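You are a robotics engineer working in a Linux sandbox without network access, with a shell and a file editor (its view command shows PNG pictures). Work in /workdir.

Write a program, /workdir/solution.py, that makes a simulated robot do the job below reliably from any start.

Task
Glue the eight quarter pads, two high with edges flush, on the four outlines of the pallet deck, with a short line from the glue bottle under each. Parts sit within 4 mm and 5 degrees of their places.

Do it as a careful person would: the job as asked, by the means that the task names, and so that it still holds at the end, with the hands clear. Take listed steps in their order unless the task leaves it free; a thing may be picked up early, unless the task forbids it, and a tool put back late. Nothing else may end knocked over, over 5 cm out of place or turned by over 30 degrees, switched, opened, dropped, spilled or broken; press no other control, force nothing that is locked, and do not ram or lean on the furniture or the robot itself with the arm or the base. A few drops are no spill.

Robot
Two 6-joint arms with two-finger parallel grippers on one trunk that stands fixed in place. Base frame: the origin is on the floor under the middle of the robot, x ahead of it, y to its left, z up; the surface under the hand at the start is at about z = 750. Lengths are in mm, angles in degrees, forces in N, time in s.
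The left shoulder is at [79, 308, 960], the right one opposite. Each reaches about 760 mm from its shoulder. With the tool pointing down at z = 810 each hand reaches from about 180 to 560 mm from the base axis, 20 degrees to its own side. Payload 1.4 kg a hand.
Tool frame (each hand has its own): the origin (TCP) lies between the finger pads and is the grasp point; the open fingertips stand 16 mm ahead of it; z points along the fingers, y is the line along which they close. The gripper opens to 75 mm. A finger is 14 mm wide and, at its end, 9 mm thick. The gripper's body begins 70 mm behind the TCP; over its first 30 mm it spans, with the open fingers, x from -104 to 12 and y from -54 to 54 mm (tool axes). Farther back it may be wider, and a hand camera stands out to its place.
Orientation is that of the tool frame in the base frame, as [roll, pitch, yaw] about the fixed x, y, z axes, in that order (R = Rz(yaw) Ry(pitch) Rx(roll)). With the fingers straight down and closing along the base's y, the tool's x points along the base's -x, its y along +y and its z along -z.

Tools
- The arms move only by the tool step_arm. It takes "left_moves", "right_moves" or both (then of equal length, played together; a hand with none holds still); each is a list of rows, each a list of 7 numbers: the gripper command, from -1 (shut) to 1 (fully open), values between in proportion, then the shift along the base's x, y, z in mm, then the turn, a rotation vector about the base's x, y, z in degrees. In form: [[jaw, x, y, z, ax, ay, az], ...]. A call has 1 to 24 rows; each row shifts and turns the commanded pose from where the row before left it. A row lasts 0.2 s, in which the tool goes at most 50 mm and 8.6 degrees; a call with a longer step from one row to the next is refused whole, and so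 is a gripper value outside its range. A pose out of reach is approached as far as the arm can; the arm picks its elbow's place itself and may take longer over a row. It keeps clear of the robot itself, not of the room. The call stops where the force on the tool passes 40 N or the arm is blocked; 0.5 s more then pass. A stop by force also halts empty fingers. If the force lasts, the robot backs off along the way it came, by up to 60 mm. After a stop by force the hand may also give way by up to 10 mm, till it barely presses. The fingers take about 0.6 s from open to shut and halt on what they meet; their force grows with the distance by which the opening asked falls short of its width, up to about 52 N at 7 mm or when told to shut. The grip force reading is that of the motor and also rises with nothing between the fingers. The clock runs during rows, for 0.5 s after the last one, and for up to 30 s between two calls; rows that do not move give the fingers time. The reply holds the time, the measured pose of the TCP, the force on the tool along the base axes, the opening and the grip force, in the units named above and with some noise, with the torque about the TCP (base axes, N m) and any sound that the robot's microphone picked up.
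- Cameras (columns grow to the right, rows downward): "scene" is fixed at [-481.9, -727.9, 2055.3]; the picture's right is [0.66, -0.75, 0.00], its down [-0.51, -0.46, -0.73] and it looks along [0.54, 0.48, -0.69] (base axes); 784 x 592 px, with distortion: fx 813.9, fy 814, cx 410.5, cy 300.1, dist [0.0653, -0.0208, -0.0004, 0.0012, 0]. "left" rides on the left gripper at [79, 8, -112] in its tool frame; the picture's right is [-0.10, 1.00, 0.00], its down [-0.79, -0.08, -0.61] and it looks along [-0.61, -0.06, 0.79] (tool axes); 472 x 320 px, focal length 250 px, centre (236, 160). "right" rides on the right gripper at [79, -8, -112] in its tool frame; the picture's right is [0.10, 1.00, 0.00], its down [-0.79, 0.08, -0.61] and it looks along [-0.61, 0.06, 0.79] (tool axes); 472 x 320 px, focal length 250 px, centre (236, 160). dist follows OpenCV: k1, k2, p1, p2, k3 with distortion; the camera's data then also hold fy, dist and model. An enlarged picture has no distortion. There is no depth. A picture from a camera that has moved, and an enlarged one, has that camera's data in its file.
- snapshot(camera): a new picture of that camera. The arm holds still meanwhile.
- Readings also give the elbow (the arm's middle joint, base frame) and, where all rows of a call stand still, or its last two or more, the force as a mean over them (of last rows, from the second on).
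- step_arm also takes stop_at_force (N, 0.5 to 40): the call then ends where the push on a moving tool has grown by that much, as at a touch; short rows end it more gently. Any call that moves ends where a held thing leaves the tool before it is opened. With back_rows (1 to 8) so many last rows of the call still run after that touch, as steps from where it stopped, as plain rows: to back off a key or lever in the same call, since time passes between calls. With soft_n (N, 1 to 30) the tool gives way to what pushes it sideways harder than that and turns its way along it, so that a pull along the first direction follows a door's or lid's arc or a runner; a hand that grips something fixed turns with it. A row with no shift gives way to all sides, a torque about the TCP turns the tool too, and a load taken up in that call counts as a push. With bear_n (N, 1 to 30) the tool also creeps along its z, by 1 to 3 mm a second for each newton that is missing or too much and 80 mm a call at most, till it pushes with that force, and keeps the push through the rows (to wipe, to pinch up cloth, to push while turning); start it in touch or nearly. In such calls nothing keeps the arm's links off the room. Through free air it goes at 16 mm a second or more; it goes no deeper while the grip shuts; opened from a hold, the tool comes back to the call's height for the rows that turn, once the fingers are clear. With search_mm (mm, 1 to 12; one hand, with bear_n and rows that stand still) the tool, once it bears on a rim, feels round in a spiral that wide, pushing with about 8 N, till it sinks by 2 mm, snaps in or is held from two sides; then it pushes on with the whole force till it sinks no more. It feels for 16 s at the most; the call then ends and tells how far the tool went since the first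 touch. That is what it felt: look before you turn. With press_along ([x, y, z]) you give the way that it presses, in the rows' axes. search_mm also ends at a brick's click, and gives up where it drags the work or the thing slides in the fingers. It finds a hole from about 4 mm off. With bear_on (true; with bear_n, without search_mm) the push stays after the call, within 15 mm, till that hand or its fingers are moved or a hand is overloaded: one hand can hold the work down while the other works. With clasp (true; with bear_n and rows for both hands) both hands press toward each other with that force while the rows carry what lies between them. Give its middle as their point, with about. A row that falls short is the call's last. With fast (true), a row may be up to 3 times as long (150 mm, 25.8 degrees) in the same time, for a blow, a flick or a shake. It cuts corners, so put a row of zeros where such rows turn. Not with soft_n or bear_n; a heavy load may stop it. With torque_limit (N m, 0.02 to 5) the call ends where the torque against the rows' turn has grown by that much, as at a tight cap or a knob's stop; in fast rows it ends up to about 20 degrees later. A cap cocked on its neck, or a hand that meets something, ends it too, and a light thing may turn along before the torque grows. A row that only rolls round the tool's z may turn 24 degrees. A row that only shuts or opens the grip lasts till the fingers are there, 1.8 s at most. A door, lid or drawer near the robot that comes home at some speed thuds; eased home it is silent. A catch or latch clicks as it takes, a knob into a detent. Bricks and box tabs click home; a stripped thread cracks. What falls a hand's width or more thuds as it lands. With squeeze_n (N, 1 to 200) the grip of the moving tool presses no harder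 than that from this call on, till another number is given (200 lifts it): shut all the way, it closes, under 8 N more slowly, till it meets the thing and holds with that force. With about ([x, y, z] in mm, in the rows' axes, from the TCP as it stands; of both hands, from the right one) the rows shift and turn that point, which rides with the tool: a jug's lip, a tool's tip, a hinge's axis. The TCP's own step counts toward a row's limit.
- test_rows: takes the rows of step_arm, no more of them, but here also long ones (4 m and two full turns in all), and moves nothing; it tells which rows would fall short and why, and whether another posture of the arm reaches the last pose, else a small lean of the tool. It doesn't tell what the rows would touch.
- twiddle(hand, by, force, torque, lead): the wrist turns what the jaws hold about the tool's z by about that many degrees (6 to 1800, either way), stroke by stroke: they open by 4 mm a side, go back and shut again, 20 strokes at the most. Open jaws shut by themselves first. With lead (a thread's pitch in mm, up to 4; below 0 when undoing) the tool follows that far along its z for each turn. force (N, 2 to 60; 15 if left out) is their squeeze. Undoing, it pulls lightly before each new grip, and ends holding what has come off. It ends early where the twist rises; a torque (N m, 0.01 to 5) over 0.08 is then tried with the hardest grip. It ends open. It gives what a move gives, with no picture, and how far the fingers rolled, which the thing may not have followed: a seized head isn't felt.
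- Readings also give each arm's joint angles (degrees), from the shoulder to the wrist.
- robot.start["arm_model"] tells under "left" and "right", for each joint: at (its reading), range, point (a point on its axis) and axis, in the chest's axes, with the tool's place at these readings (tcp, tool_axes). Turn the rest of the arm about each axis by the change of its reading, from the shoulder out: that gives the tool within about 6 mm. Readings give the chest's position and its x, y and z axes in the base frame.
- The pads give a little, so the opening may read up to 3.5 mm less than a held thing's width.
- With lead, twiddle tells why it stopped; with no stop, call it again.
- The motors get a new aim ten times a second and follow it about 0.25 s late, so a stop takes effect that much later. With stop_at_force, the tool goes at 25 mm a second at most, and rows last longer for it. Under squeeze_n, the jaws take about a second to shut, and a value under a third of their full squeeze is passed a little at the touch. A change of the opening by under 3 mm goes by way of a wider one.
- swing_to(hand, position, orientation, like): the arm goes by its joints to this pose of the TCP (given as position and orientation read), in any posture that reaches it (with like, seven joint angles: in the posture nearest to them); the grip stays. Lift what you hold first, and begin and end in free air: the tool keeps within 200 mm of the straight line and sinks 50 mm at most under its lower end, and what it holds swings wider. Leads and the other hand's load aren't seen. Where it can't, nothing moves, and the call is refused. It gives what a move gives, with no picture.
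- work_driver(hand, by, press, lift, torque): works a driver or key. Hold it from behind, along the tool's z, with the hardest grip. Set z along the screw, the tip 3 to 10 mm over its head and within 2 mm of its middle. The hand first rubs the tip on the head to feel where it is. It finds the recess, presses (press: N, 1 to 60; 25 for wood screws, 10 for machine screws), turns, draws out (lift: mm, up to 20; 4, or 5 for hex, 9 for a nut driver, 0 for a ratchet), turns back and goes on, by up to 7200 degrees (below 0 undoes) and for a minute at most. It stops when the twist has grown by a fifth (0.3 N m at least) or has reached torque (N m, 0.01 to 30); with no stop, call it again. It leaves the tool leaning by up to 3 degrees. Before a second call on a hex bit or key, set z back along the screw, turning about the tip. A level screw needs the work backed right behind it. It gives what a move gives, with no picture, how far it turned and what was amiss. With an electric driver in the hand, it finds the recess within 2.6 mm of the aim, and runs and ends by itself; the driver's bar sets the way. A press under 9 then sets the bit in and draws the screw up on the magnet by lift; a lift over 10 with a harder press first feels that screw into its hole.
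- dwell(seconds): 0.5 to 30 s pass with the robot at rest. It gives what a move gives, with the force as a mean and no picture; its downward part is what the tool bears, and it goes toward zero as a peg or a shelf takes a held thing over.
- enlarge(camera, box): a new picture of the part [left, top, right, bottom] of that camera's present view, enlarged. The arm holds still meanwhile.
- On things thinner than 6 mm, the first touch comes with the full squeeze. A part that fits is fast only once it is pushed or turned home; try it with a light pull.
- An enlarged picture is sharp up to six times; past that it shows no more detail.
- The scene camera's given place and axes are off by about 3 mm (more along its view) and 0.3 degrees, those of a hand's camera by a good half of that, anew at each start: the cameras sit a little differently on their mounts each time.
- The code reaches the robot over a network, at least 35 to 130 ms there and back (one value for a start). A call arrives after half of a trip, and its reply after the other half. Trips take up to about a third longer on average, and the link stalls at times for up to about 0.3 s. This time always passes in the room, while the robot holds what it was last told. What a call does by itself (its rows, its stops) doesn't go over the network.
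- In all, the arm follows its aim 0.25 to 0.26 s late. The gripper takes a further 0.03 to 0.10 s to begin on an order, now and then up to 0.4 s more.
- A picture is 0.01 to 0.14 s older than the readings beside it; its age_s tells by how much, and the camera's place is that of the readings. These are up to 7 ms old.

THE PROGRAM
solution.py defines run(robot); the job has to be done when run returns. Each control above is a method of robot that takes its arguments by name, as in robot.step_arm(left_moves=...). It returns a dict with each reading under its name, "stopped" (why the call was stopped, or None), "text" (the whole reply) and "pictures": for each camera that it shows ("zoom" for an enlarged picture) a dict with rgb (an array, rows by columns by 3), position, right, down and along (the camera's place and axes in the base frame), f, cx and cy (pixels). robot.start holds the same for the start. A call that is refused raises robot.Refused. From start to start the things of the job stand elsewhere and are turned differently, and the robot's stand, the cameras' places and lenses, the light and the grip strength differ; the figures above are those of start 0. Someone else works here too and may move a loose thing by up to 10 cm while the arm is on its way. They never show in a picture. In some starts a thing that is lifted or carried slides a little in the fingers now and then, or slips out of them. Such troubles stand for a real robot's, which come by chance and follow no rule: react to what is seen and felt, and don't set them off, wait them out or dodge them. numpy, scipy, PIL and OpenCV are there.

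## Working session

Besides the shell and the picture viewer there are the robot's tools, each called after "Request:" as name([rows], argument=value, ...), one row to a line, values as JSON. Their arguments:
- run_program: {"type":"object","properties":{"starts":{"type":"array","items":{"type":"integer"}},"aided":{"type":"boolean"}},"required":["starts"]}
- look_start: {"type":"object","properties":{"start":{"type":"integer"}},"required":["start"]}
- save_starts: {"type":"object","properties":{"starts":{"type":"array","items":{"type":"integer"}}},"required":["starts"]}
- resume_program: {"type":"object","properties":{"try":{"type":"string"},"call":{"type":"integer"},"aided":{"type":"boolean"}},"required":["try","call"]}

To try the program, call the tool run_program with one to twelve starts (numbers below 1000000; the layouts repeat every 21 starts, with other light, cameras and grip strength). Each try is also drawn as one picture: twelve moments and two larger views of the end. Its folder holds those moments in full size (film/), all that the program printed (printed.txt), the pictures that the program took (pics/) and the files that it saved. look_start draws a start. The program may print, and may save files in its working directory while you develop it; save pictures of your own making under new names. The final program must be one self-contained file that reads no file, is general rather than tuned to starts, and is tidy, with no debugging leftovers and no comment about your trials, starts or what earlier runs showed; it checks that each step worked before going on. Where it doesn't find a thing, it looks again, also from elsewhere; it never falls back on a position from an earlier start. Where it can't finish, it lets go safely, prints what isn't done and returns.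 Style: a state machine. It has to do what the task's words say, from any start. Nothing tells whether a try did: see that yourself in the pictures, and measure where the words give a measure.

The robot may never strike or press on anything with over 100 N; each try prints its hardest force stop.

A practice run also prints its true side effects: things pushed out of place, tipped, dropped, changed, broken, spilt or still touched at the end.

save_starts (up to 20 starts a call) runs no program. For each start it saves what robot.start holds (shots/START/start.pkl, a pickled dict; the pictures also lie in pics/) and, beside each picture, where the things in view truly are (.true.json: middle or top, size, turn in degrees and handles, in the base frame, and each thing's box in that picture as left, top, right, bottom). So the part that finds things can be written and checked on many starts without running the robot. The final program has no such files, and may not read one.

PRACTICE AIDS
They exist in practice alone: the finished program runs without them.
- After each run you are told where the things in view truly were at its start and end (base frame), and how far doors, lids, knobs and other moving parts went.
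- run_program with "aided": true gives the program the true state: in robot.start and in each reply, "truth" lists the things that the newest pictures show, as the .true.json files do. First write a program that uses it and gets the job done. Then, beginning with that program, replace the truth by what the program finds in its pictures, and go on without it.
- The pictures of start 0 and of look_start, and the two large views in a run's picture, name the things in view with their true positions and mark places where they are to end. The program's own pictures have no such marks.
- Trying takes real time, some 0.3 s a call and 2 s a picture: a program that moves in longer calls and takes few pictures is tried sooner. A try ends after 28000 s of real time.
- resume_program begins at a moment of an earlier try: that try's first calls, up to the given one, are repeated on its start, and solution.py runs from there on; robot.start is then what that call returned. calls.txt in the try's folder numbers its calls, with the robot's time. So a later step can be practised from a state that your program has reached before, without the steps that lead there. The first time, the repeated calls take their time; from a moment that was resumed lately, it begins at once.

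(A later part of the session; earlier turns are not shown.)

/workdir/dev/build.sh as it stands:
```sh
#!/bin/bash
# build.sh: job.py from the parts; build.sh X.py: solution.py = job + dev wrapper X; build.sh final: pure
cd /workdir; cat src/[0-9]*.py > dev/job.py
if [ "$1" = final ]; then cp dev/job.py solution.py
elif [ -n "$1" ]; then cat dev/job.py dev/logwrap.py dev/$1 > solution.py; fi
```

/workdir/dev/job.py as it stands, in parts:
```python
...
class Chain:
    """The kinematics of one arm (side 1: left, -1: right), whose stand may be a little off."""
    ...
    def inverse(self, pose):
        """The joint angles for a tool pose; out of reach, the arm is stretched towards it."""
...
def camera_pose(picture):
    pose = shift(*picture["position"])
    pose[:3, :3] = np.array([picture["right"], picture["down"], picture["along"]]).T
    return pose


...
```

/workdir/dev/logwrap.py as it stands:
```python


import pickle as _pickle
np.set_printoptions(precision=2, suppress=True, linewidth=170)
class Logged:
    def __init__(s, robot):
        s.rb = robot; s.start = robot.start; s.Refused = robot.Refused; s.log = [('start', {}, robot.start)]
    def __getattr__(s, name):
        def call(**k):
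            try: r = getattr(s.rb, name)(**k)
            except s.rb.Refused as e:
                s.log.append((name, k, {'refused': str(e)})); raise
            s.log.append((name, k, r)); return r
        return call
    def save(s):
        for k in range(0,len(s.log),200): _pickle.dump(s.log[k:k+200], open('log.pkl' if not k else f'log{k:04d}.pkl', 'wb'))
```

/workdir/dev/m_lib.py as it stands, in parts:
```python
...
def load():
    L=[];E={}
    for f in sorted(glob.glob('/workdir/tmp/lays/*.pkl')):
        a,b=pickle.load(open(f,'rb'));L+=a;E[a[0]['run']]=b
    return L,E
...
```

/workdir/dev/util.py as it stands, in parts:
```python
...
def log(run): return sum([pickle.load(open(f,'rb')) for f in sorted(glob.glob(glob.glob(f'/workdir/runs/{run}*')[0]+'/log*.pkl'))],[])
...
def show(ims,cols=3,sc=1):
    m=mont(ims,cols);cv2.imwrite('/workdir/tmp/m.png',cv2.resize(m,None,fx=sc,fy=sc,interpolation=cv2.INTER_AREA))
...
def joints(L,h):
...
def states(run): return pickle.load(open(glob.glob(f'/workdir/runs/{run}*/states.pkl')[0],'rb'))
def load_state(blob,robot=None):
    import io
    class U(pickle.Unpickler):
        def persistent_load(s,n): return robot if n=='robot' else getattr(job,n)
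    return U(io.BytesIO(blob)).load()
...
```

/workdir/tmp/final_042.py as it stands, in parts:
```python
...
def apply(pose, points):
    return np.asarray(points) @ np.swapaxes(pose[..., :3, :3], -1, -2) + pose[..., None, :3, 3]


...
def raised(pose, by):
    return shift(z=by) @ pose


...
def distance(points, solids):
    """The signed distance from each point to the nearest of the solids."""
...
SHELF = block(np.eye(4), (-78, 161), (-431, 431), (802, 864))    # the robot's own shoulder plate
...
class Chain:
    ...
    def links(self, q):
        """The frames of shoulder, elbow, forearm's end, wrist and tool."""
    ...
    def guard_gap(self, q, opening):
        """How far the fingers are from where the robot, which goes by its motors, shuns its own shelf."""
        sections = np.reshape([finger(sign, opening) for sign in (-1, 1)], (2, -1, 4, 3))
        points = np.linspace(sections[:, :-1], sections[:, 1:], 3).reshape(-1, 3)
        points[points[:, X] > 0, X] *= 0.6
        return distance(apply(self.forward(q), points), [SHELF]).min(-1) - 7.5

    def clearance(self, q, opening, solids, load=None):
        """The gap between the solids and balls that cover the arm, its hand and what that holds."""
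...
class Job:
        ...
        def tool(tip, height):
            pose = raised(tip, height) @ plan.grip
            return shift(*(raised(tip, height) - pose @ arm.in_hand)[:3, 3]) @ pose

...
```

View /workdir/tmp/m.png

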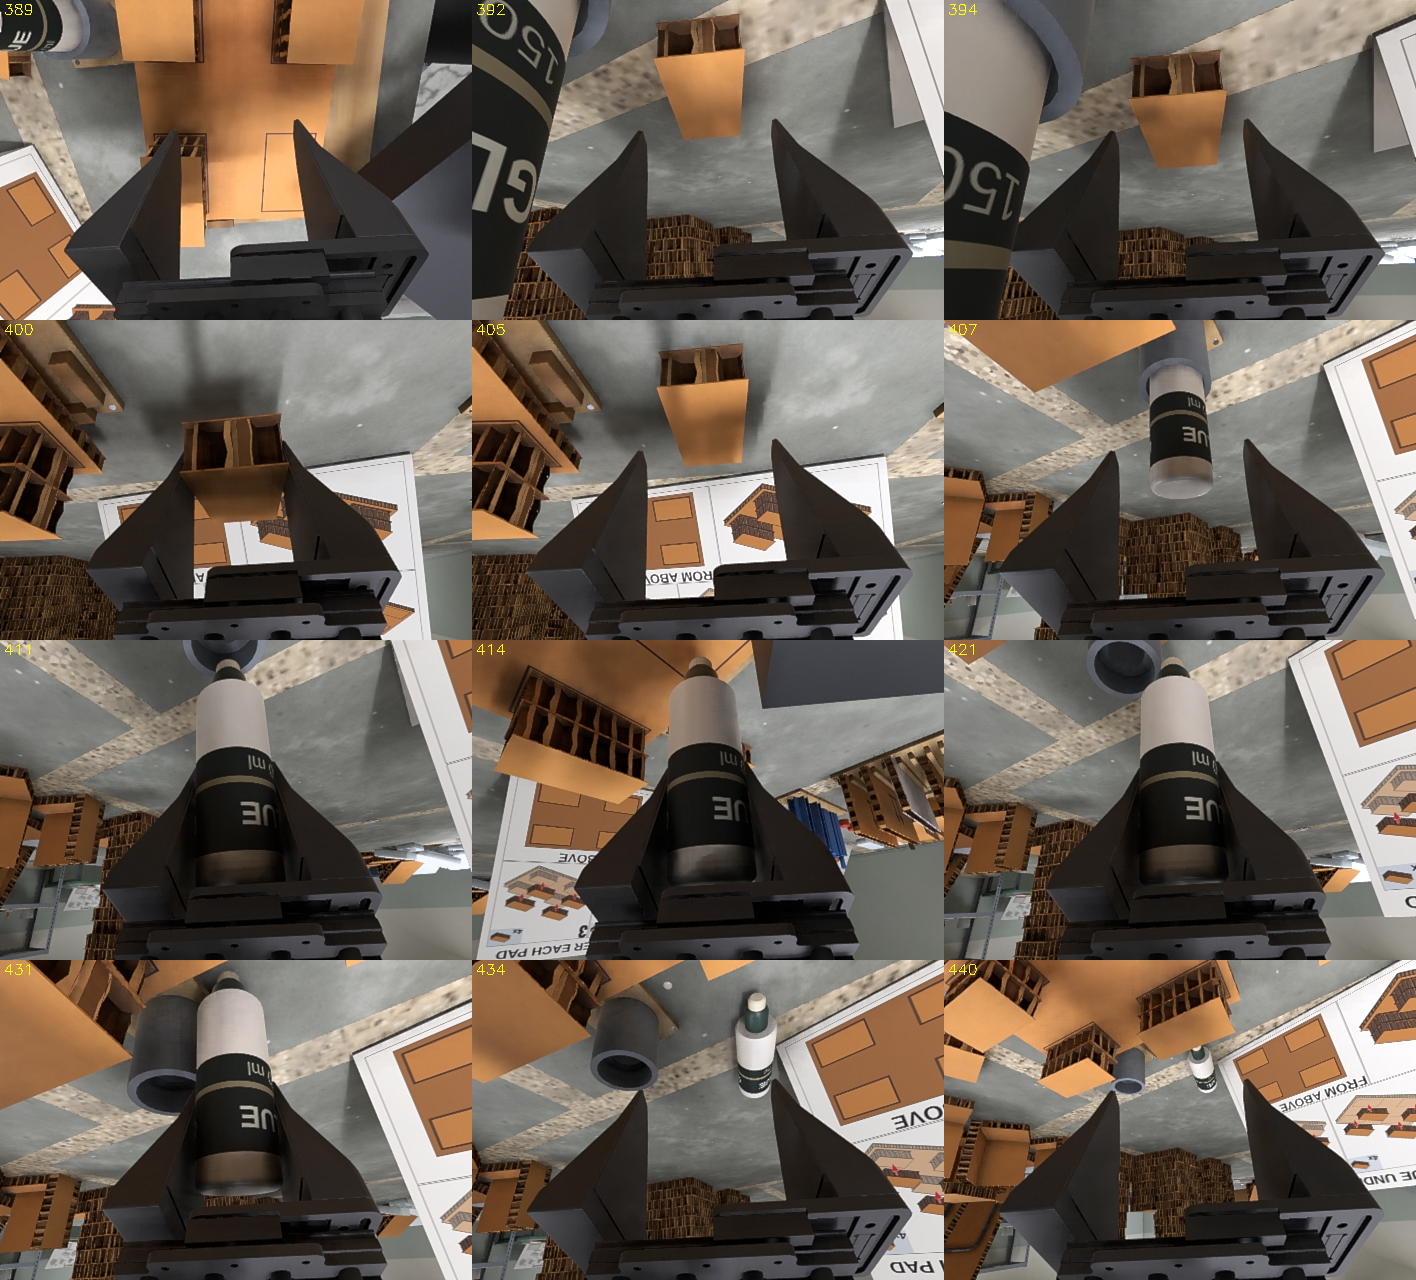

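```bash
cd /workdir/dev; python - <<'E'
from util import *
import json
D='/workdir/runs/044_start93/pics/'
j=json.load(open(D+'000_left.json'));print(j.keys())
c=Chain(1)
mount=np.eye(4);mount[:3,3]=(79,8,-112);mount[:3,:3]=np.array([[-0.10,1,0],[-0.79,-0.08,-0.61],[-0.61,-0.06,0.79]]).T
u,s,vt=np.linalg.svd(mount[:3,:3]);mount[:3,:3]=u@vt
for n in (407,411,414,421,431,434):
    j=json.load(open(D+f'{n}_left.json'));t=camera_pose(j)@inv(mount);print(n,t[:3,3],c.inverse(t))
E
sed -n 355,378p /workdir/runs/044_start93/calls.txt | tr '\n' ';'; ./build.sh x_run.py
```

```text
dict_keys(['position', 'right', 'down', 'along', 'f', 'cx', 'cy', 'age_s'])
407 [438.45 433.24 908.44] [-18.98  13.05 108.86  28.16  89.75  -4.71]
411 [470.61 444.79 933.95] [-19.13  18.04  96.8   34.19  89.44  -5.08]
414 [190.55 455.62 888.44] [-40.17 -25.39 146.29  38.66 111.67  40.75]
421 [444.63 473.82 936.3 ] [-24.38  16.52  97.65  36.75  87.36  -9.44]
431 [435.72 474.74 848.99] [-24.47  23.35 108.42  22.08  88.7   -9.45]
434 [391.61 492.78 900.5 ] [-29.69  12.97 109.6   31.81  87.48 -13.85]
355 613.9 s step_arm;356 613.9 s snapshot;357 615.9 s step_arm;358 617.6 s step_arm;359 618.8 s step_arm;360 620.6 s step_arm;361 620.6 s snapshot;362 624.2 s step_arm;363 624.2 s snapshot;364 626.5 s step_arm;365 627.8 s step_arm;366 630.6 s step_arm;367 630.6 s snapshot;368 634.0 s step_arm;369 634.1 s snapshot;370 635.7 s step_arm;371 641.1 s step_arm;372 646.0 s step_arm;373 648.8 s step_arm;374 652.4 s step_arm;375 654.1 s step_arm;376 654.2 s snapshot;377 656.4 s step_arm;378 658.5 s step_arm;
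```

Request:
run_program(starts=[93])

```text
start 93: the program ran to its end; ended at 886 s after 528 calls; force stops 0; side effects: none; picture: runs/045_start93/film.png
truly, at the start (base frame, mm): quarter pad middle [374.0, 134.0, 765.0], turned 170.0 degrees; quarter pad middle [39.0, 506.0, 765.0], turned -167.0 degrees; quarter pad middle [493.0, 167.0, 765.0], turned -32.0 degrees; quarter pad middle [93.0, 613.0, 765.0], turned -58.0 degrees; quarter pad middle [528.0, 245.0, 765.0], turned -45.0 degrees; quarter pad middle [316.0, 593.0, 765.0], turned -61.0 degrees; quarter pad middle [564.0, 532.0, 765.0], turned 23.0 degrees; quarter pad middle [156.0, 717.0, 765.0], turned -41.0 degrees; corner post middle [39.0, 802.0, 821.0], turned -135.0 degrees; long wall middle [-100.0, 755.0, 808.0], turned -45.0 degrees; long wall middle [-77.0, 779.0, 808.0], turned -45.0 degrees; short wall middle [-147.0, 709.0, 808.0], turned -45.0 degrees; white divider middle [-124.0, 732.0, 800.0], turned -45.0 degrees; short wall middle [-170.0, 685.0, 808.0], turned -45.0 degrees; corner post middle [-4.0, 845.0, 821.0], turned 135.0 degrees; pallet deck middle [279.0, 378.0, 765.0], turned -45.0 degrees
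truly, at the end (base frame, mm): quarter pad middle [321.0, 291.0, 822.0], turned 128.0 degrees; quarter pad middle [311.0, 506.0, 801.0], turned -52.0 degrees; quarter pad middle [212.0, 431.0, 821.0], turned -53.0 degrees; quarter pad middle [309.0, 506.0, 832.0], turned -52.0 degrees; quarter pad middle [419.0, 366.0, 832.0], turned -52.0 degrees; quarter pad middle [322.0, 293.0, 792.0], turned 128.0 degrees; quarter pad middle [215.0, 431.0, 791.0], turned -53.0 degrees; quarter pad middle [421.0, 366.0, 802.0], turned 128.0 degrees; pallet deck middle [318.0, 400.0, 774.0], turned -52.0 degrees; foam-tipped glue bottle middle [468.0, 442.0, 839.0], turned -37.0 degrees; leaflet middle [359.0, 812.0, 883.0], turned -36.0 degrees; corner post middle [39.0, 802.0, 821.0], turned -135.0 degrees; long wall middle [-77.0, 779.0, 808.0], turned -45.0 degrees; long wall middle [-100.0, 755.0, 808.0], turned -45.0 degrees; white divider middle [-124.0, 732.0, 800.0], turned -45.0 degrees; short wall middle [-147.0, 709.0, 808.0], turned -45.0 degrees
take_bottle: the bottle doesn't sit right in the fingers
All eight pads are glued on.
cpu 55 time 886
```

```bash
cd /workdir; cat > solution.py <<'E'
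def run(robot):
    print(robot.start["text"])
E
grep -n "short" runs/045_start93/trace.txt | head; grep -n -B8 -A8 "trouble" runs/045_start93/trace.txt | cut -c1-150
```

```text
2-  10.9 #5 == calibrate left
3-  58.6 #22 deck [280.23 377.8  773.     0.     0.   -44.93] 7
4-  58.6 #22 == survey left
5-  83.3 #38 pads [(315, 592, 3), (529, 244, 3), (155, 715, 2), (38, 506, 3), (91, 613, 2), (494, 167, 2), (375, 133, 1)] bottle [470.55 442.29]
6-  83.3 #38 == survey left
7- 110.4 #51 pads [(316, 593, 5), (529, 247, 5), (155, 715, 3), (38, 507, 4), (91, 613, 5), (494, 167, 3), (375, 132, 2), (562, 532, 2)] bottle [470.5
8- 110.4 #51 == take_bottle left
9- 121.0 #57   hand [20.81 -0.04 29.44 -0.14  1.18 -0.2 ] 40.5 (41, 47)
10: 121.0 #57 !! trouble the bottle doesn't sit right in the fingers
11- 121.0 #57 == recover left
12- 123.8 #59 == return_bottle left
13- 125.3 #61   hand [20.96  0.03 28.53 -0.13  0.61 -0.2 ] 40.5 (40, 47)
14- 130.9 #65   hand [20.95 -0.01 28.65 -0.09  0.74 -0.23] 40.5 (44, 47)
15- 134.3 #68 == inspect_glue left
16- 134.3 #68 == take_bottle left
17- 143.8 #74   hand [ 1.31  0.12  0.68 -0.22  0.51  0.36] 41.1 (32, 33)
18- 143.8 #74 == draw_lines left
```

Request:
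resume_program(try="044_start93", call=371)

```text
start 93: the program ran to its end; ended at 640 s after 0 calls; force stops 0; side effects: pl glue is still touched; picture: runs/046_start93/film.png
truly, at the start (base frame, mm): quarter pad middle [374.0, 134.0, 765.0], turned 170.0 degrees; quarter pad middle [39.0, 506.0, 765.0], turned -167.0 degrees; quarter pad middle [493.0, 167.0, 765.0], turned -32.0 degrees; quarter pad middle [93.0, 613.0, 765.0], turned -58.0 degrees; quarter pad middle [528.0, 245.0, 765.0], turned -45.0 degrees; quarter pad middle [316.0, 593.0, 765.0], turned -61.0 degrees; quarter pad middle [564.0, 532.0, 765.0], turned 23.0 degrees; quarter pad middle [156.0, 717.0, 765.0], turned -41.0 degrees; corner post middle [39.0, 802.0, 821.0], turned -135.0 degrees; long wall middle [-100.0, 755.0, 808.0], turned -45.0 degrees; long wall middle [-77.0, 779.0, 808.0], turned -45.0 degrees; short wall middle [-147.0, 709.0, 808.0], turned -45.0 degrees; white divider middle [-124.0, 732.0, 800.0], turned -45.0 degrees; short wall middle [-170.0, 685.0, 808.0], turned -45.0 degrees; corner post middle [-4.0, 845.0, 821.0], turned 135.0 degrees; pallet deck middle [279.0, 378.0, 765.0], turned -45.0 degrees
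truly, at the end (base frame, mm): quarter pad middle [320.0, 296.0, 792.0], turned 129.0 degrees; quarter pad middle [320.0, 293.0, 822.0], turned 129.0 degrees; quarter pad middle [493.0, 167.0, 765.0], turned -32.0 degrees; quarter pad middle [304.0, 508.0, 801.0], turned -51.0 degrees; quarter pad middle [414.0, 369.0, 832.0], turned -51.0 degrees; quarter pad middle [303.0, 507.0, 831.0], turned -51.0 degrees; quarter pad middle [193.0, 643.0, 765.0], turned 45.0 degrees; quarter pad middle [418.0, 371.0, 802.0], turned 129.0 degrees; foam-tipped glue bottle middle [190.0, 448.0, 847.0], turned 26.0 degrees; pallet deck middle [315.0, 402.0, 773.0], turned -51.0 degrees; corner post middle [39.0, 802.0, 821.0], turned -135.0 degrees; leaflet middle [359.0, 812.0, 883.0], turned -36.0 degrees; long wall middle [-100.0, 755.0, 808.0], turned -45.0 degrees; white divider middle [-124.0, 732.0, 800.0], turned -45.0 degrees; long wall middle [-77.0, 779.0, 808.0], turned -45.0 degrees; short wall middle [-147.0, 709.0, 808.0], turned -45.0 degrees
time_s: 639.9
left_position: [188.5, 445.5, 868.0]
left_orientation: [174.6, 29.5, -97.9]
left_force: [-1.7, 0.0, 5.9]
left_moment: [0.01, 0.1, -0.04]
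left_gripper_width: 40.7
left_grip_force: 49.8
left_joint angles: [-36.1, -23.1, 0.0, 149.8, 35.8, 114.7, 43.6]
left_elbow: [-7.1, 251.0, 1206.1]
right_position: [184.0, -516.7, 1021.5]
right_orientation: [179.8, 20.7, 120.1]
right_force: [0.0, 0.6, 0.1]
right_moment: [-0.03, -0.03, 0.03]
right_gripper_width: 74.9
right_grip_force: 0.1
right_joint angles: [-60.4, -13.7, 0.0, 107.1, 65.9, 89.6, -0.5]
right_elbow: [40.0, -263.7, 1216.8]
left joints allow a turn about the tool's z of: [20.0, 0.0]
chest position: [-0.0, -0.2, 959.9]
chest axes: [[1.0, 0.0, 0.0001], [0.0, 1.0, 0.0001], [-0.0001, -0.0001, 1.0]]
```

Request:
resume_program(try="044_start93", call=372)

```text
start 93: the program ran to its end; ended at 645 s after 0 calls; force stops 0; side effects: pl glue is still touched; picture: runs/047_start93/film.png
truly, at the start (base frame, mm): quarter pad middle [374.0, 134.0, 765.0], turned 170.0 degrees; quarter pad middle [39.0, 506.0, 765.0], turned -167.0 degrees; quarter pad middle [493.0, 167.0, 765.0], turned -32.0 degrees; quarter pad middle [93.0, 613.0, 765.0], turned -58.0 degrees; quarter pad middle [528.0, 245.0, 765.0], turned -45.0 degrees; quarter pad middle [316.0, 593.0, 765.0], turned -61.0 degrees; quarter pad middle [564.0, 532.0, 765.0], turned 23.0 degrees; quarter pad middle [156.0, 717.0, 765.0], turned -41.0 degrees; corner post middle [39.0, 802.0, 821.0], turned -135.0 degrees; long wall middle [-100.0, 755.0, 808.0], turned -45.0 degrees; long wall middle [-77.0, 779.0, 808.0], turned -45.0 degrees; short wall middle [-147.0, 709.0, 808.0], turned -45.0 degrees; white divider middle [-124.0, 732.0, 800.0], turned -45.0 degrees; short wall middle [-170.0, 685.0, 808.0], turned -45.0 degrees; corner post middle [-4.0, 845.0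, 821.0], turned 135.0 degrees; pallet deck middle [279.0, 378.0, 765.0], turned -45.0 degrees
truly, at the end (base frame, mm): quarter pad middle [320.0, 296.0, 792.0], turned 129.0 degrees; quarter pad middle [320.0, 293.0, 822.0], turned 129.0 degrees; quarter pad middle [493.0, 167.0, 765.0], turned -32.0 degrees; quarter pad middle [304.0, 508.0, 801.0], turned -51.0 degrees; quarter pad middle [414.0, 369.0, 832.0], turned -51.0 degrees; quarter pad middle [303.0, 507.0, 831.0], turned -51.0 degrees; quarter pad middle [193.0, 643.0, 765.0], turned 45.0 degrees; quarter pad middle [419.0, 371.0, 802.0], turned 129.0 degrees; foam-tipped glue bottle middle [190.0, 448.0, 847.0], turned 26.0 degrees; pallet deck middle [315.0, 402.0, 774.0], turned -51.0 degrees; corner post middle [39.0, 802.0, 821.0], turned -135.0 degrees; leaflet middle [359.0, 812.0, 883.0], turned -36.0 degrees; long wall middle [-100.0, 755.0, 808.0], turned -45.0 degrees; white divider middle [-124.0, 732.0, 800.0], turned -45.0 degrees; long wall middle [-77.0, 779.0, 808.0], turned -45.0 degrees; short wall middle [-147.0, 709.0, 808.0], turned -45.0 degrees
time_s: 644.9
left_position: [188.7, 445.4, 868.0]
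left_orientation: [174.7, 29.5, -97.8]
left_force: [-1.5, -0.1, 5.8]
left_moment: [0.01, 0.11, -0.04]
left_gripper_width: 40.7
left_grip_force: 49.8
left_joint angles: [-36.0, -23.1, 0.0, 149.8, 35.8, 114.7, 43.7]
left_elbow: [-7.1, 251.0, 1206.1]
right_position: [184.0, -516.7, 1021.5]
right_orientation: [179.8, 20.7, 120.1]
right_force: [0.0, 0.6, 0.1]
right_moment: [-0.03, -0.03, 0.03]
right_gripper_width: 74.9
right_grip_force: 0.1
right_joint angles: [-60.4, -13.7, 0.0, 107.1, 65.9, 89.6, -0.5]
right_elbow: [40.0, -263.7, 1216.8]
left joints allow a turn about the tool's z of: [20.0, 0.0]
chest position: [0.1, -0.2, 959.9]
chest axes: [[1.0, 0.0, 0.0001], [0.0, 1.0, 0.0001], [-0.0001, -0.0001, 1.0]]
```

Request:
resume_program(try="044_start93", call=373)

```text
start 93: the program ran to its end; ended at 648 s after 0 calls; force stops 0; side effects: pl glue is still touched; picture: runs/048_start93/film.png
truly, at the start (base frame, mm): quarter pad middle [374.0, 134.0, 765.0], turned 170.0 degrees; quarter pad middle [39.0, 506.0, 765.0], turned -167.0 degrees; quarter pad middle [493.0, 167.0, 765.0], turned -32.0 degrees; quarter pad middle [93.0, 613.0, 765.0], turned -58.0 degrees; quarter pad middle [528.0, 245.0, 765.0], turned -45.0 degrees; quarter pad middle [316.0, 593.0, 765.0], turned -61.0 degrees; quarter pad middle [564.0, 532.0, 765.0], turned 23.0 degrees; quarter pad middle [156.0, 717.0, 765.0], turned -41.0 degrees; corner post middle [39.0, 802.0, 821.0], turned -135.0 degrees; long wall middle [-100.0, 755.0, 808.0], turned -45.0 degrees; long wall middle [-77.0, 779.0, 808.0], turned -45.0 degrees; short wall middle [-147.0, 709.0, 808.0], turned -45.0 degrees; white divider middle [-124.0, 732.0, 800.0], turned -45.0 degrees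; short wall middle [-170.0, 685.0, 808.0], turned -45.0 degrees; corner post middle [-4.0, 845.0, 821.0], turned 135.0 degrees; pallet deck middle [279.0, 378.0, 765.0], turned -45.0 degrees
truly, at the end (base frame, mm): quarter pad middle [320.0, 296.0, 792.0], turned 129.0 degrees; quarter pad middle [320.0, 293.0, 822.0], turned 129.0 degrees; quarter pad middle [493.0, 167.0, 765.0], turned -32.0 degrees; quarter pad middle [304.0, 508.0, 801.0], turned -51.0 degrees; quarter pad middle [414.0, 369.0, 832.0], turned -51.0 degrees; quarter pad middle [303.0, 507.0, 831.0], turned -51.0 degrees; quarter pad middle [193.0, 643.0, 765.0], turned 45.0 degrees; quarter pad middle [419.0, 371.0, 802.0], turned 129.0 degrees; foam-tipped glue bottle middle [199.0, 442.0, 860.0], turned 26.0 degrees; pallet deck middle [315.0, 402.0, 774.0], turned -51.0 degrees; leaflet middle [359.0, 812.0, 883.0], turned -36.0 degrees; corner post middle [39.0, 802.0, 821.0], turned -135.0 degrees; long wall middle [-100.0, 755.0, 808.0], turned -45.0 degrees; white divider middle [-124.0, 732.0, 800.0], turned -45.0 degrees; long wall middle [-77.0, 779.0, 808.0], turned -45.0 degrees; short wall middle [-147.0, 709.0, 808.0], turned -45.0 degrees
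time_s: 647.6
left_position: [196.5, 440.8, 887.2]
left_orientation: [176.9, 28.5, -96.8]
left_force: [-0.5, 0.4, -3.3]
left_moment: [0.01, -0.06, -0.04]
left_gripper_width: 40.6
left_grip_force: 49.7
left_joint angles: [-35.3, -24.8, 0.0, 145.8, 41.3, 112.9, 45.1]
left_elbow: [-13.1, 247.0, 1203.1]
right_position: [184.0, -516.7, 1021.5]
right_orientation: [179.8, 20.7, 120.1]
right_force: [0.0, 0.6, 0.1]
right_moment: [-0.03, -0.03, 0.03]
right_gripper_width: 74.9
right_grip_force: 0.1
right_joint angles: [-60.4, -13.7, 0.0, 107.1, 65.9, 89.6, -0.5]
right_elbow: [40.0, -263.7, 1216.8]
left joints allow a turn about the tool's z of: [40.0, -70.0]
chest position: [0.1, -0.1, 959.9]
chest axes: [[1.0, 0.0, 0.0], [0.0, 1.0, 0.0], [0.0, 0.0, 1.0]]
```

```bash
cd /workdir; cat > solution.py <<'E'
def run(robot):
    for rows in ([[-1,1.4,-1.7,0,0,0,0]]*10, [[-1,1.4,-1.7,0,0,0,0]]*10, [[-1,0,0,5,0,0,0]]*4):
        print(robot.test_rows(left_moves=rows)["text"][:500])
        r=robot.step_arm(left_moves=rows)
        print(r["stopped"], [l for l in r["text"].split("\n") if not l.startswith(("right","chest"))])
E
```

```text
(no output)
```

Request:
resume_program(try="044_start93", call=372)

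```text
start 93: the program ran to its end; ended at 651 s after 6 calls; force stops 0; side effects: pl glue is still touched; picture: runs/049_start93/film.png
truly, at the start (base frame, mm): quarter pad middle [374.0, 134.0, 765.0], turned 170.0 degrees; quarter pad middle [39.0, 506.0, 765.0], turned -167.0 degrees; quarter pad middle [493.0, 167.0, 765.0], turned -32.0 degrees; quarter pad middle [93.0, 613.0, 765.0], turned -58.0 degrees; quarter pad middle [528.0, 245.0, 765.0], turned -45.0 degrees; quarter pad middle [316.0, 593.0, 765.0], turned -61.0 degrees; quarter pad middle [564.0, 532.0, 765.0], turned 23.0 degrees; quarter pad middle [156.0, 717.0, 765.0], turned -41.0 degrees; corner post middle [39.0, 802.0, 821.0], turned -135.0 degrees; long wall middle [-100.0, 755.0, 808.0], turned -45.0 degrees; long wall middle [-77.0, 779.0, 808.0], turned -45.0 degrees; short wall middle [-147.0, 709.0, 808.0], turned -45.0 degrees; white divider middle [-124.0, 732.0, 800.0], turned -45.0 degrees; short wall middle [-170.0, 685.0, 808.0], turned -45.0 degrees; corner post middle [-4.0, 845.0, 821.0], turned 135.0 degrees; pallet deck middle [279.0, 378.0, 765.0], turned -45.0 degrees
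truly, at the end (base frame, mm): quarter pad middle [320.0, 295.0, 792.0], turned 129.0 degrees; quarter pad middle [320.0, 293.0, 822.0], turned 129.0 degrees; quarter pad middle [493.0, 167.0, 765.0], turned -32.0 degrees; quarter pad middle [304.0, 508.0, 801.0], turned -51.0 degrees; quarter pad middle [414.0, 369.0, 832.0], turned -51.0 degrees; quarter pad middle [303.0, 507.0, 831.0], turned -51.0 degrees; quarter pad middle [193.0, 643.0, 765.0], turned 45.0 degrees; quarter pad middle [419.0, 371.0, 802.0], turned 129.0 degrees; foam-tipped glue bottle middle [186.0, 437.0, 854.0], turned 26.0 degrees; pallet deck middle [315.0, 402.0, 774.0], turned -51.0 degrees; corner post middle [39.0, 802.0, 821.0], turned -135.0 degrees; leaflet middle [359.0, 812.0, 883.0], turned -36.0 degrees; long wall middle [-100.0, 755.0, 808.0], turned -45.0 degrees; white divider middle [-124.0, 732.0, 800.0], turned -45.0 degrees; short wall middle [-147.0, 709.0, 808.0], turned -45.0 degrees; long wall middle [-77.0, 779.0, 808.0], turned -45.0 degrees
every row is in reach
None ['time_s: 647.4', 'left_position: [188.8, 445.4, 868.0]', 'left_orientation: [174.7, 29.5, -97.8]', 'left_force: [-1.9, 0.4, 6.1]', 'left_moment: [-0.01, 0.11, -0.01]', 'left_gripper_width: 40.7', 'left_grip_force: 49.8', 'left_joint angles: [-36.0, -23.1, 0.0, 149.8, 35.8, 114.7, 43.7]', 'left_elbow: [-7.1, 251.0, 1206.1]', "left joints allow a turn about the tool's z of: [20.0, 0.0]"]
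every row is in reach
None ['time_s: 650.0', 'left_position: [188.9, 445.4, 868.0]', 'left_orientation: [174.7, 29.5, -97.8]', 'left_force: [-2.0, -0.3, 5.6]', 'left_moment: [0.0, 0.11, -0.01]', 'left_gripper_width: 40.7', 'left_grip_force: 49.8', 'left_joint angles: [-36.0, -23.1, 0.0, 149.8, 35.8, 114.7, 43.7]', 'left_elbow: [-7.1, 251.0, 1206.1]', "left joints allow a turn about the tool's z of: [20.0, 0.0]"]
every row is in reach
None ['time_s: 651.4', 'left_position: [185.0, 436.2, 876.0]', 'left_orientation: [174.1, 26.8, -97.9]', 'left_force: [-0.8, 0.5, -3.7]', 'left_moment: [0.12, 0.01, 0.02]', 'left_gripper_width: 40.7', 'left_grip_force: 49.1', 'left_joint angles: [-35.9, -23.9, 0.0, 147.7, 41.3, 113.2, 44.5]', 'left_elbow: [-11.3, 250.6, 1201.1]', "left joints allow a turn about the tool's z of: [20.0, -70.0]"]
```

```bash
cd /workdir/dev; cp ../tmp/final_042.py ../solution.py; python - <<'E'
from util import *
c=Chain(1)
for q in ([-36.0,-23.1,149.8,35.8,114.7,43.7],[-35.9,-23.9,147.7,41.3,113.2,44.5],[-35.3,-24.8,145.8,41.3,112.9,45.1],[-40.17,-25.39,146.29,38.66,111.67,40.75]):
    q=np.array(q);sh,el,fo,wr,tool=c.links(q)
    upper=np.linspace(raised(sh,-90.)[:3,3],el[:3,3],30)
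    cam=apply(tool,[(84,0,-119)])
    print(tool[:3,3],'cam',cam,'cam-upper',norm(upper-cam,axis=1).min(),norm(upper-cam,axis=1).argmin(),'cam-shelf',distance(cam,[SHELF]),'guard',c.guard_gap(q[None],41),'clear',c.clearance(q[None],41,[SHELF]))
    hand=np.array([(x, y, -87, 21) for x in (-88, -60, -32, -4) for y in (-45, -15, 15, 45)]+[(-44, 0, -128, 42), (-44, 0, -166, 42), (40, 0, -115, 16), (84, 0, -119, 29)],float)
    print((distance(apply(tool,hand[:,:3]),[SHELF])-hand[:,3]).round())
E
python - <<'E'
import glob,re,pickle
import sys;sys.path.insert(0,'/workdir/dev')
E
```

```text
[189.   445.49 868.17] cam [[181.96 313.74 929.89]] cam-upper 117.54276022354972 3 cam-shelf [69.15] guard [6.76] clear [10.05]
[132. 120. 115. 115. 114. 101.  94.  95. 100.  85.  77.  78.  87.  71.  63.  64. 100. 132.  72.  40.]
[184.94 436.32 875.89] cam [[179.31 307.57 943.77]] cam-upper 118.51491680060435 4 cam-shelf [81.85] guard [1.53] clear [7.09]
[134. 123. 119. 120. 117. 105. 100. 101. 104.  91.  85.  87.  92.  78.  72.  74. 107. 141.  83.  53.]
[196.99 441.11 887.46] cam [[187.87 310.75 951.81]] cam-upper 129.47575191066431 4 cam-shelf [91.83] guard [12.51] clear [15.78]
[150. 138. 132. 131. 133. 120. 113. 112. 120. 105.  97.  96. 107.  92.  84.  83. 120. 152.  94.  63.]
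[190.53 455.62 888.43] cam [[182.07 324.29 950.86]] cam-upper 125.77193800748199 4 cam-shelf [89.38] guard [24.34] clear [21.79]
[151. 141. 136. 137. 132. 121. 115. 115. 117. 104.  97.  97. 104.  90.  83.  83. 119. 151.  92.  60.]
```

View /workdir/runs/047_start93/film.png

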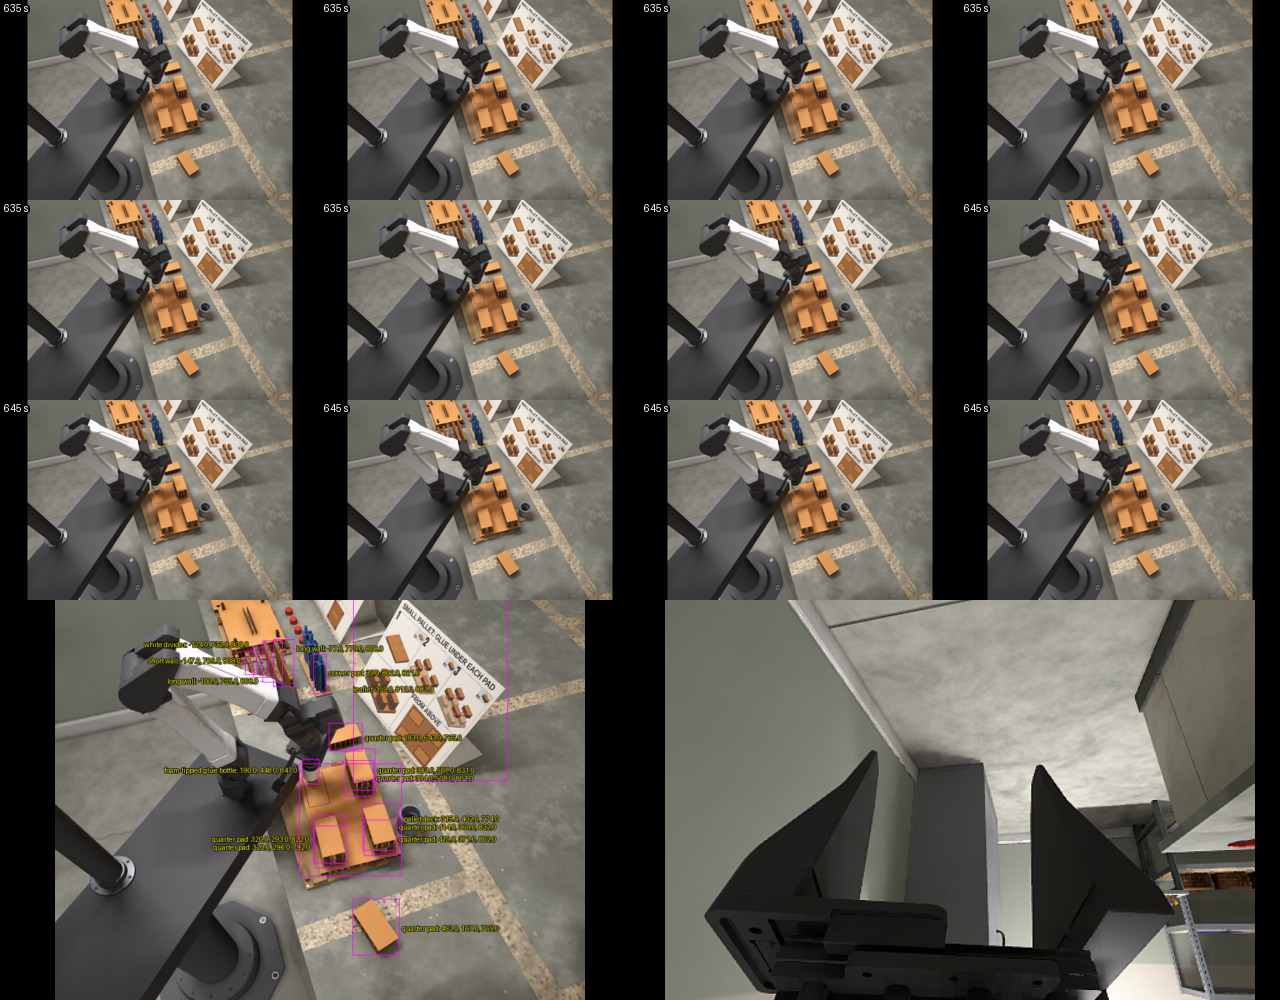

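```bash
cd /workdir/dev; ./build.sh; python - <<'E'
from util import *
A=[]
for s in range(78,90):
    S=states(f'042_start{s}')
    for k,(n,b) in S.items():
        J=load_state(b)
        A.append(J.arm.lead)
A=np.abs(np.array(A));print(len(A),np.percentile(A,[50,90,99,100],axis=0))
# aim vs reading for long free moves
R=[]
for s in range(78,90):
    L=log(f'042_start{s}')
    for h in ('left','right'):
        for i,aims,q,r in joints(L,h):
            if len(aims)>=8 and r[f'{h}_position'][2]>880 and np.abs(aims[-1]-aims[-2]).max()<1e-3: R.append((s,i,*(aims[-1]-q)))
R=np.array(R);print(len(R),np.percentile(np.abs(R[:,2:]),[50,90,99,100],axis=0));print(R[np.argsort(-np.abs(R[:,2:]).max(1))[:8]])
E
cat ed.py
```

```text
825 [[0.06 0.16 0.15 0.13 0.1  0.08]
 [0.14 0.35 0.42 0.37 0.22 0.22]
 [0.21 0.61 1.02 1.02 0.45 0.41]
 [0.28 0.95 1.6  1.6  0.96 0.69]]
738 [[0.25 0.59 0.5  0.49 0.35 0.39]
 [0.49 1.21 1.25 1.68 0.67 0.68]
 [1.   2.07 2.01 4.35 2.55 1.54]
 [3.43 3.14 2.77 4.97 3.97 2.44]]
[[ 85.   298.    -0.53   0.48   1.57   4.97   1.45  -1.16]
 [ 79.   361.    -0.73   0.52   1.86   4.71   0.73  -1.13]
 [ 83.   316.    -0.82   0.68   1.73   4.68   1.52  -1.44]
 [ 84.   489.    -0.95   0.58   1.54   4.65   1.27  -1.09]
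 [ 79.   347.    -0.86   0.65   2.07   4.62   1.12  -1.17]
 [ 80.   403.    -0.48   0.46   1.86   4.49   1.79  -1.13]
 [ 79.   367.    -0.67   0.25   1.88   4.45   1.64  -1.06]
 [ 85.   277.    -0.95   0.56   1.52   4.37   1.59  -1.5 ]]
def sub(path,a,b):
    path='/workdir/'+path;s=open(path).read();assert a in s,(path,a);open(path,'w').write(s.replace(a,b,1))
def between(path,a,b,new):
    "replace from the start of a up to (not including) b"
    path='/workdir/'+path;s=open(path).read();i=s.index(a);j=s.index(b,i+1) if b else len(s);open(path,'w').write(s[:i]+new+s[j:])
B,V,A,P,J=['src/'+n for n in ('10_base.py','20_vision.py','30_arm.py','40_plan.py','50_job.py')]
```

```bash
cd /workdir/runs/044_start101; python - <<'E'
import re
L=[l.split() for l in open('calls.txt')]
print([ (l[0],l[1]) for l in L if l[3]=='dwell'])
E
cd ../044_start90; awk '$4=="dwell"{printf "%s:%s ",$1,$2}' calls.txt
```

```text
[('143', '285.4'), ('145', '292.9'), ('171', '328.1'), ('173', '335.7'), ('195', '364.6'), ('197', '372.2'), ('225', '415.0'), ('227', '422.6'), ('341', '623.9'), ('373', '691.6'), ('506', '926.0'), ('508', '933.5'), ('534', '968.4'), ('536', '976.0'), ('560', '1006.6'), ('562', '1014.1'), ('590', '1051.2'), ('592', '1058.8'), ('597', '1082.9')]
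126:254.8 128:262.3 156:297.9 158:305.4 183:340.9 185:348.4 213:391.5 215:399.0 245:454.6 351:665.6 353:673.1 377:705.7 379:713.2 431:778.5 433:786.0 445:802.7 524:937.0 526:944.6 532:969.6 
```

```bash
cd /workdir/dev; cat >> util.py <<'E'
def pics_by_call(run):
    "call number -> png of an untraced run"
    D=glob.glob(f'/workdir/runs/{run}*')[0]
    calls=[int(l.split()[0]) for l in open(D+'/calls.txt') if l.split()[3]=='snapshot']
    return dict(zip(calls,[f for f in sorted(glob.glob(D+'/pics/*.png')) if '/000_' not in f]))
def show_calls(run,lo,hi,cols=3,sc=1):
    ims=[]
    for c,f in pics_by_call(run).items():
        if lo<=c<=hi:
            im=cv2.imread(f);cv2.putText(im,str(c),(3,14),0,.5,(0,255,255));ims.append(im)
    show(ims,cols,sc)
E
python - <<'E'
from util import *
show_calls('044_start101',330,392,4,0.75)
E
```

```text
(no output)
```

View /workdir/tmp/m.png

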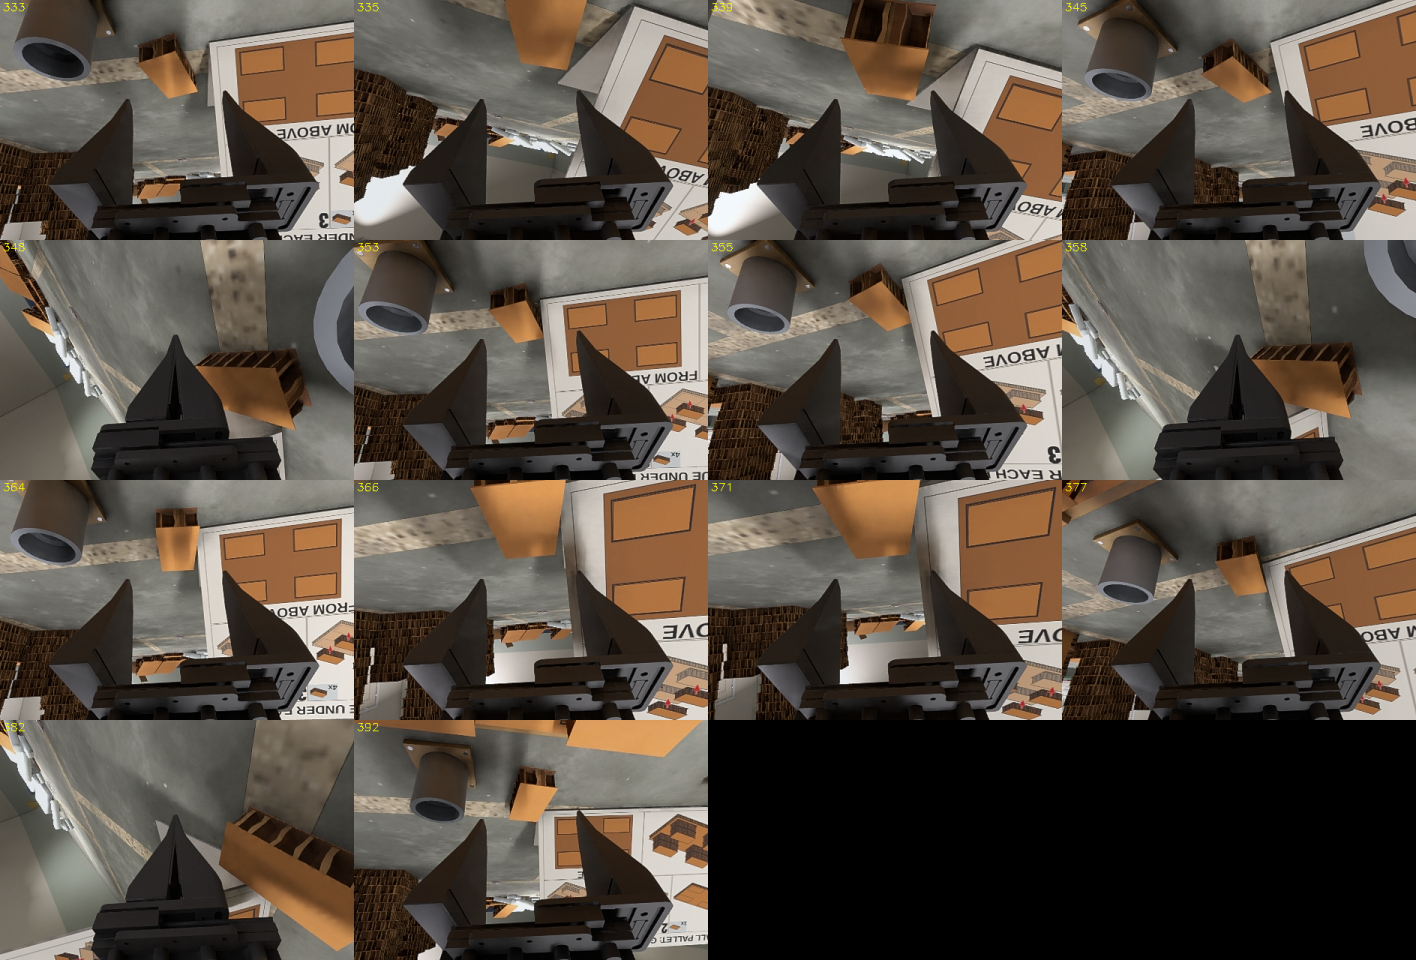

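```bash
cd /workdir/dev; ls ../shots | tr '\n' ' '; ls ../shots/0 ../shots/0/pics; cat layouts.py | head -40; python - <<'E'
from util import *
import json
for s in range(21):
    T=[]
    for f in glob.glob(f'/workdir/shots/{s}/pics/*.true.json'):
        j=json.load(open(f));T+=j if isinstance(j,list) else j.get('things',[])
    l=[t for t in T if 'leaflet' in t['name']]
    print(s,l[:1])
E
```

```text
0 1 10 11 12 13 14 15 16 17 18 19 2 3 4 5 6 7 8 9 ../shots/0:
pics
start.pkl

../shots/0/pics:
000_left.json
000_left.png
000_left.true.json
000_right.json
000_right.png
000_right.true.json
000_scene.json
000_scene.png
000_scene.true.json
from lib0 import *
D={8:(465,20,-90),10:(465,70,-90),11:(415,70,-90),12:(465,70,-90),20:(415,170,-90)}
def deck(s):
    s%=21
    d=[] if s in D else [x for x in truth(s) if 'deck' in x['name']]
    x,y,a=D[s] if s in D else (*d[0]['centre'][:2],d[0]['yaw'])
    return T(rz(a),[x,y,773])
P20=[(339,-94,-92),(312,532,152),(420,-105,-95),(332,405,-90),(514,-92,-105),(594,214,90),(713,-81,-136),(495,466,169)]
def pads(s):
    if s%21==20: return [T(rz(a),[x,y,765]) for x,y,a in P20]
    return [T(rz(x['yaw']),x['centre']) for x in truth(s%21) if x['name']=='quarter pad']
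0 []
1 []
2 []
3 []
4 []
5 []
6 []
7 [{'name': 'leaflet', 'centre': [409.0, 780.0, 883.0], 'size': [420.0, 193.0, 265.0], 'yaw': -47.0, 'tilt': 0, 'foot_top_z': [750.0, 1015.0], 'box': [-4, 164, 261, 513]}]
8 []
9 []
10 []
11 []
12 []
13 []
14 []
15 []
16 []
17 []
18 []
19 []
20 []
```

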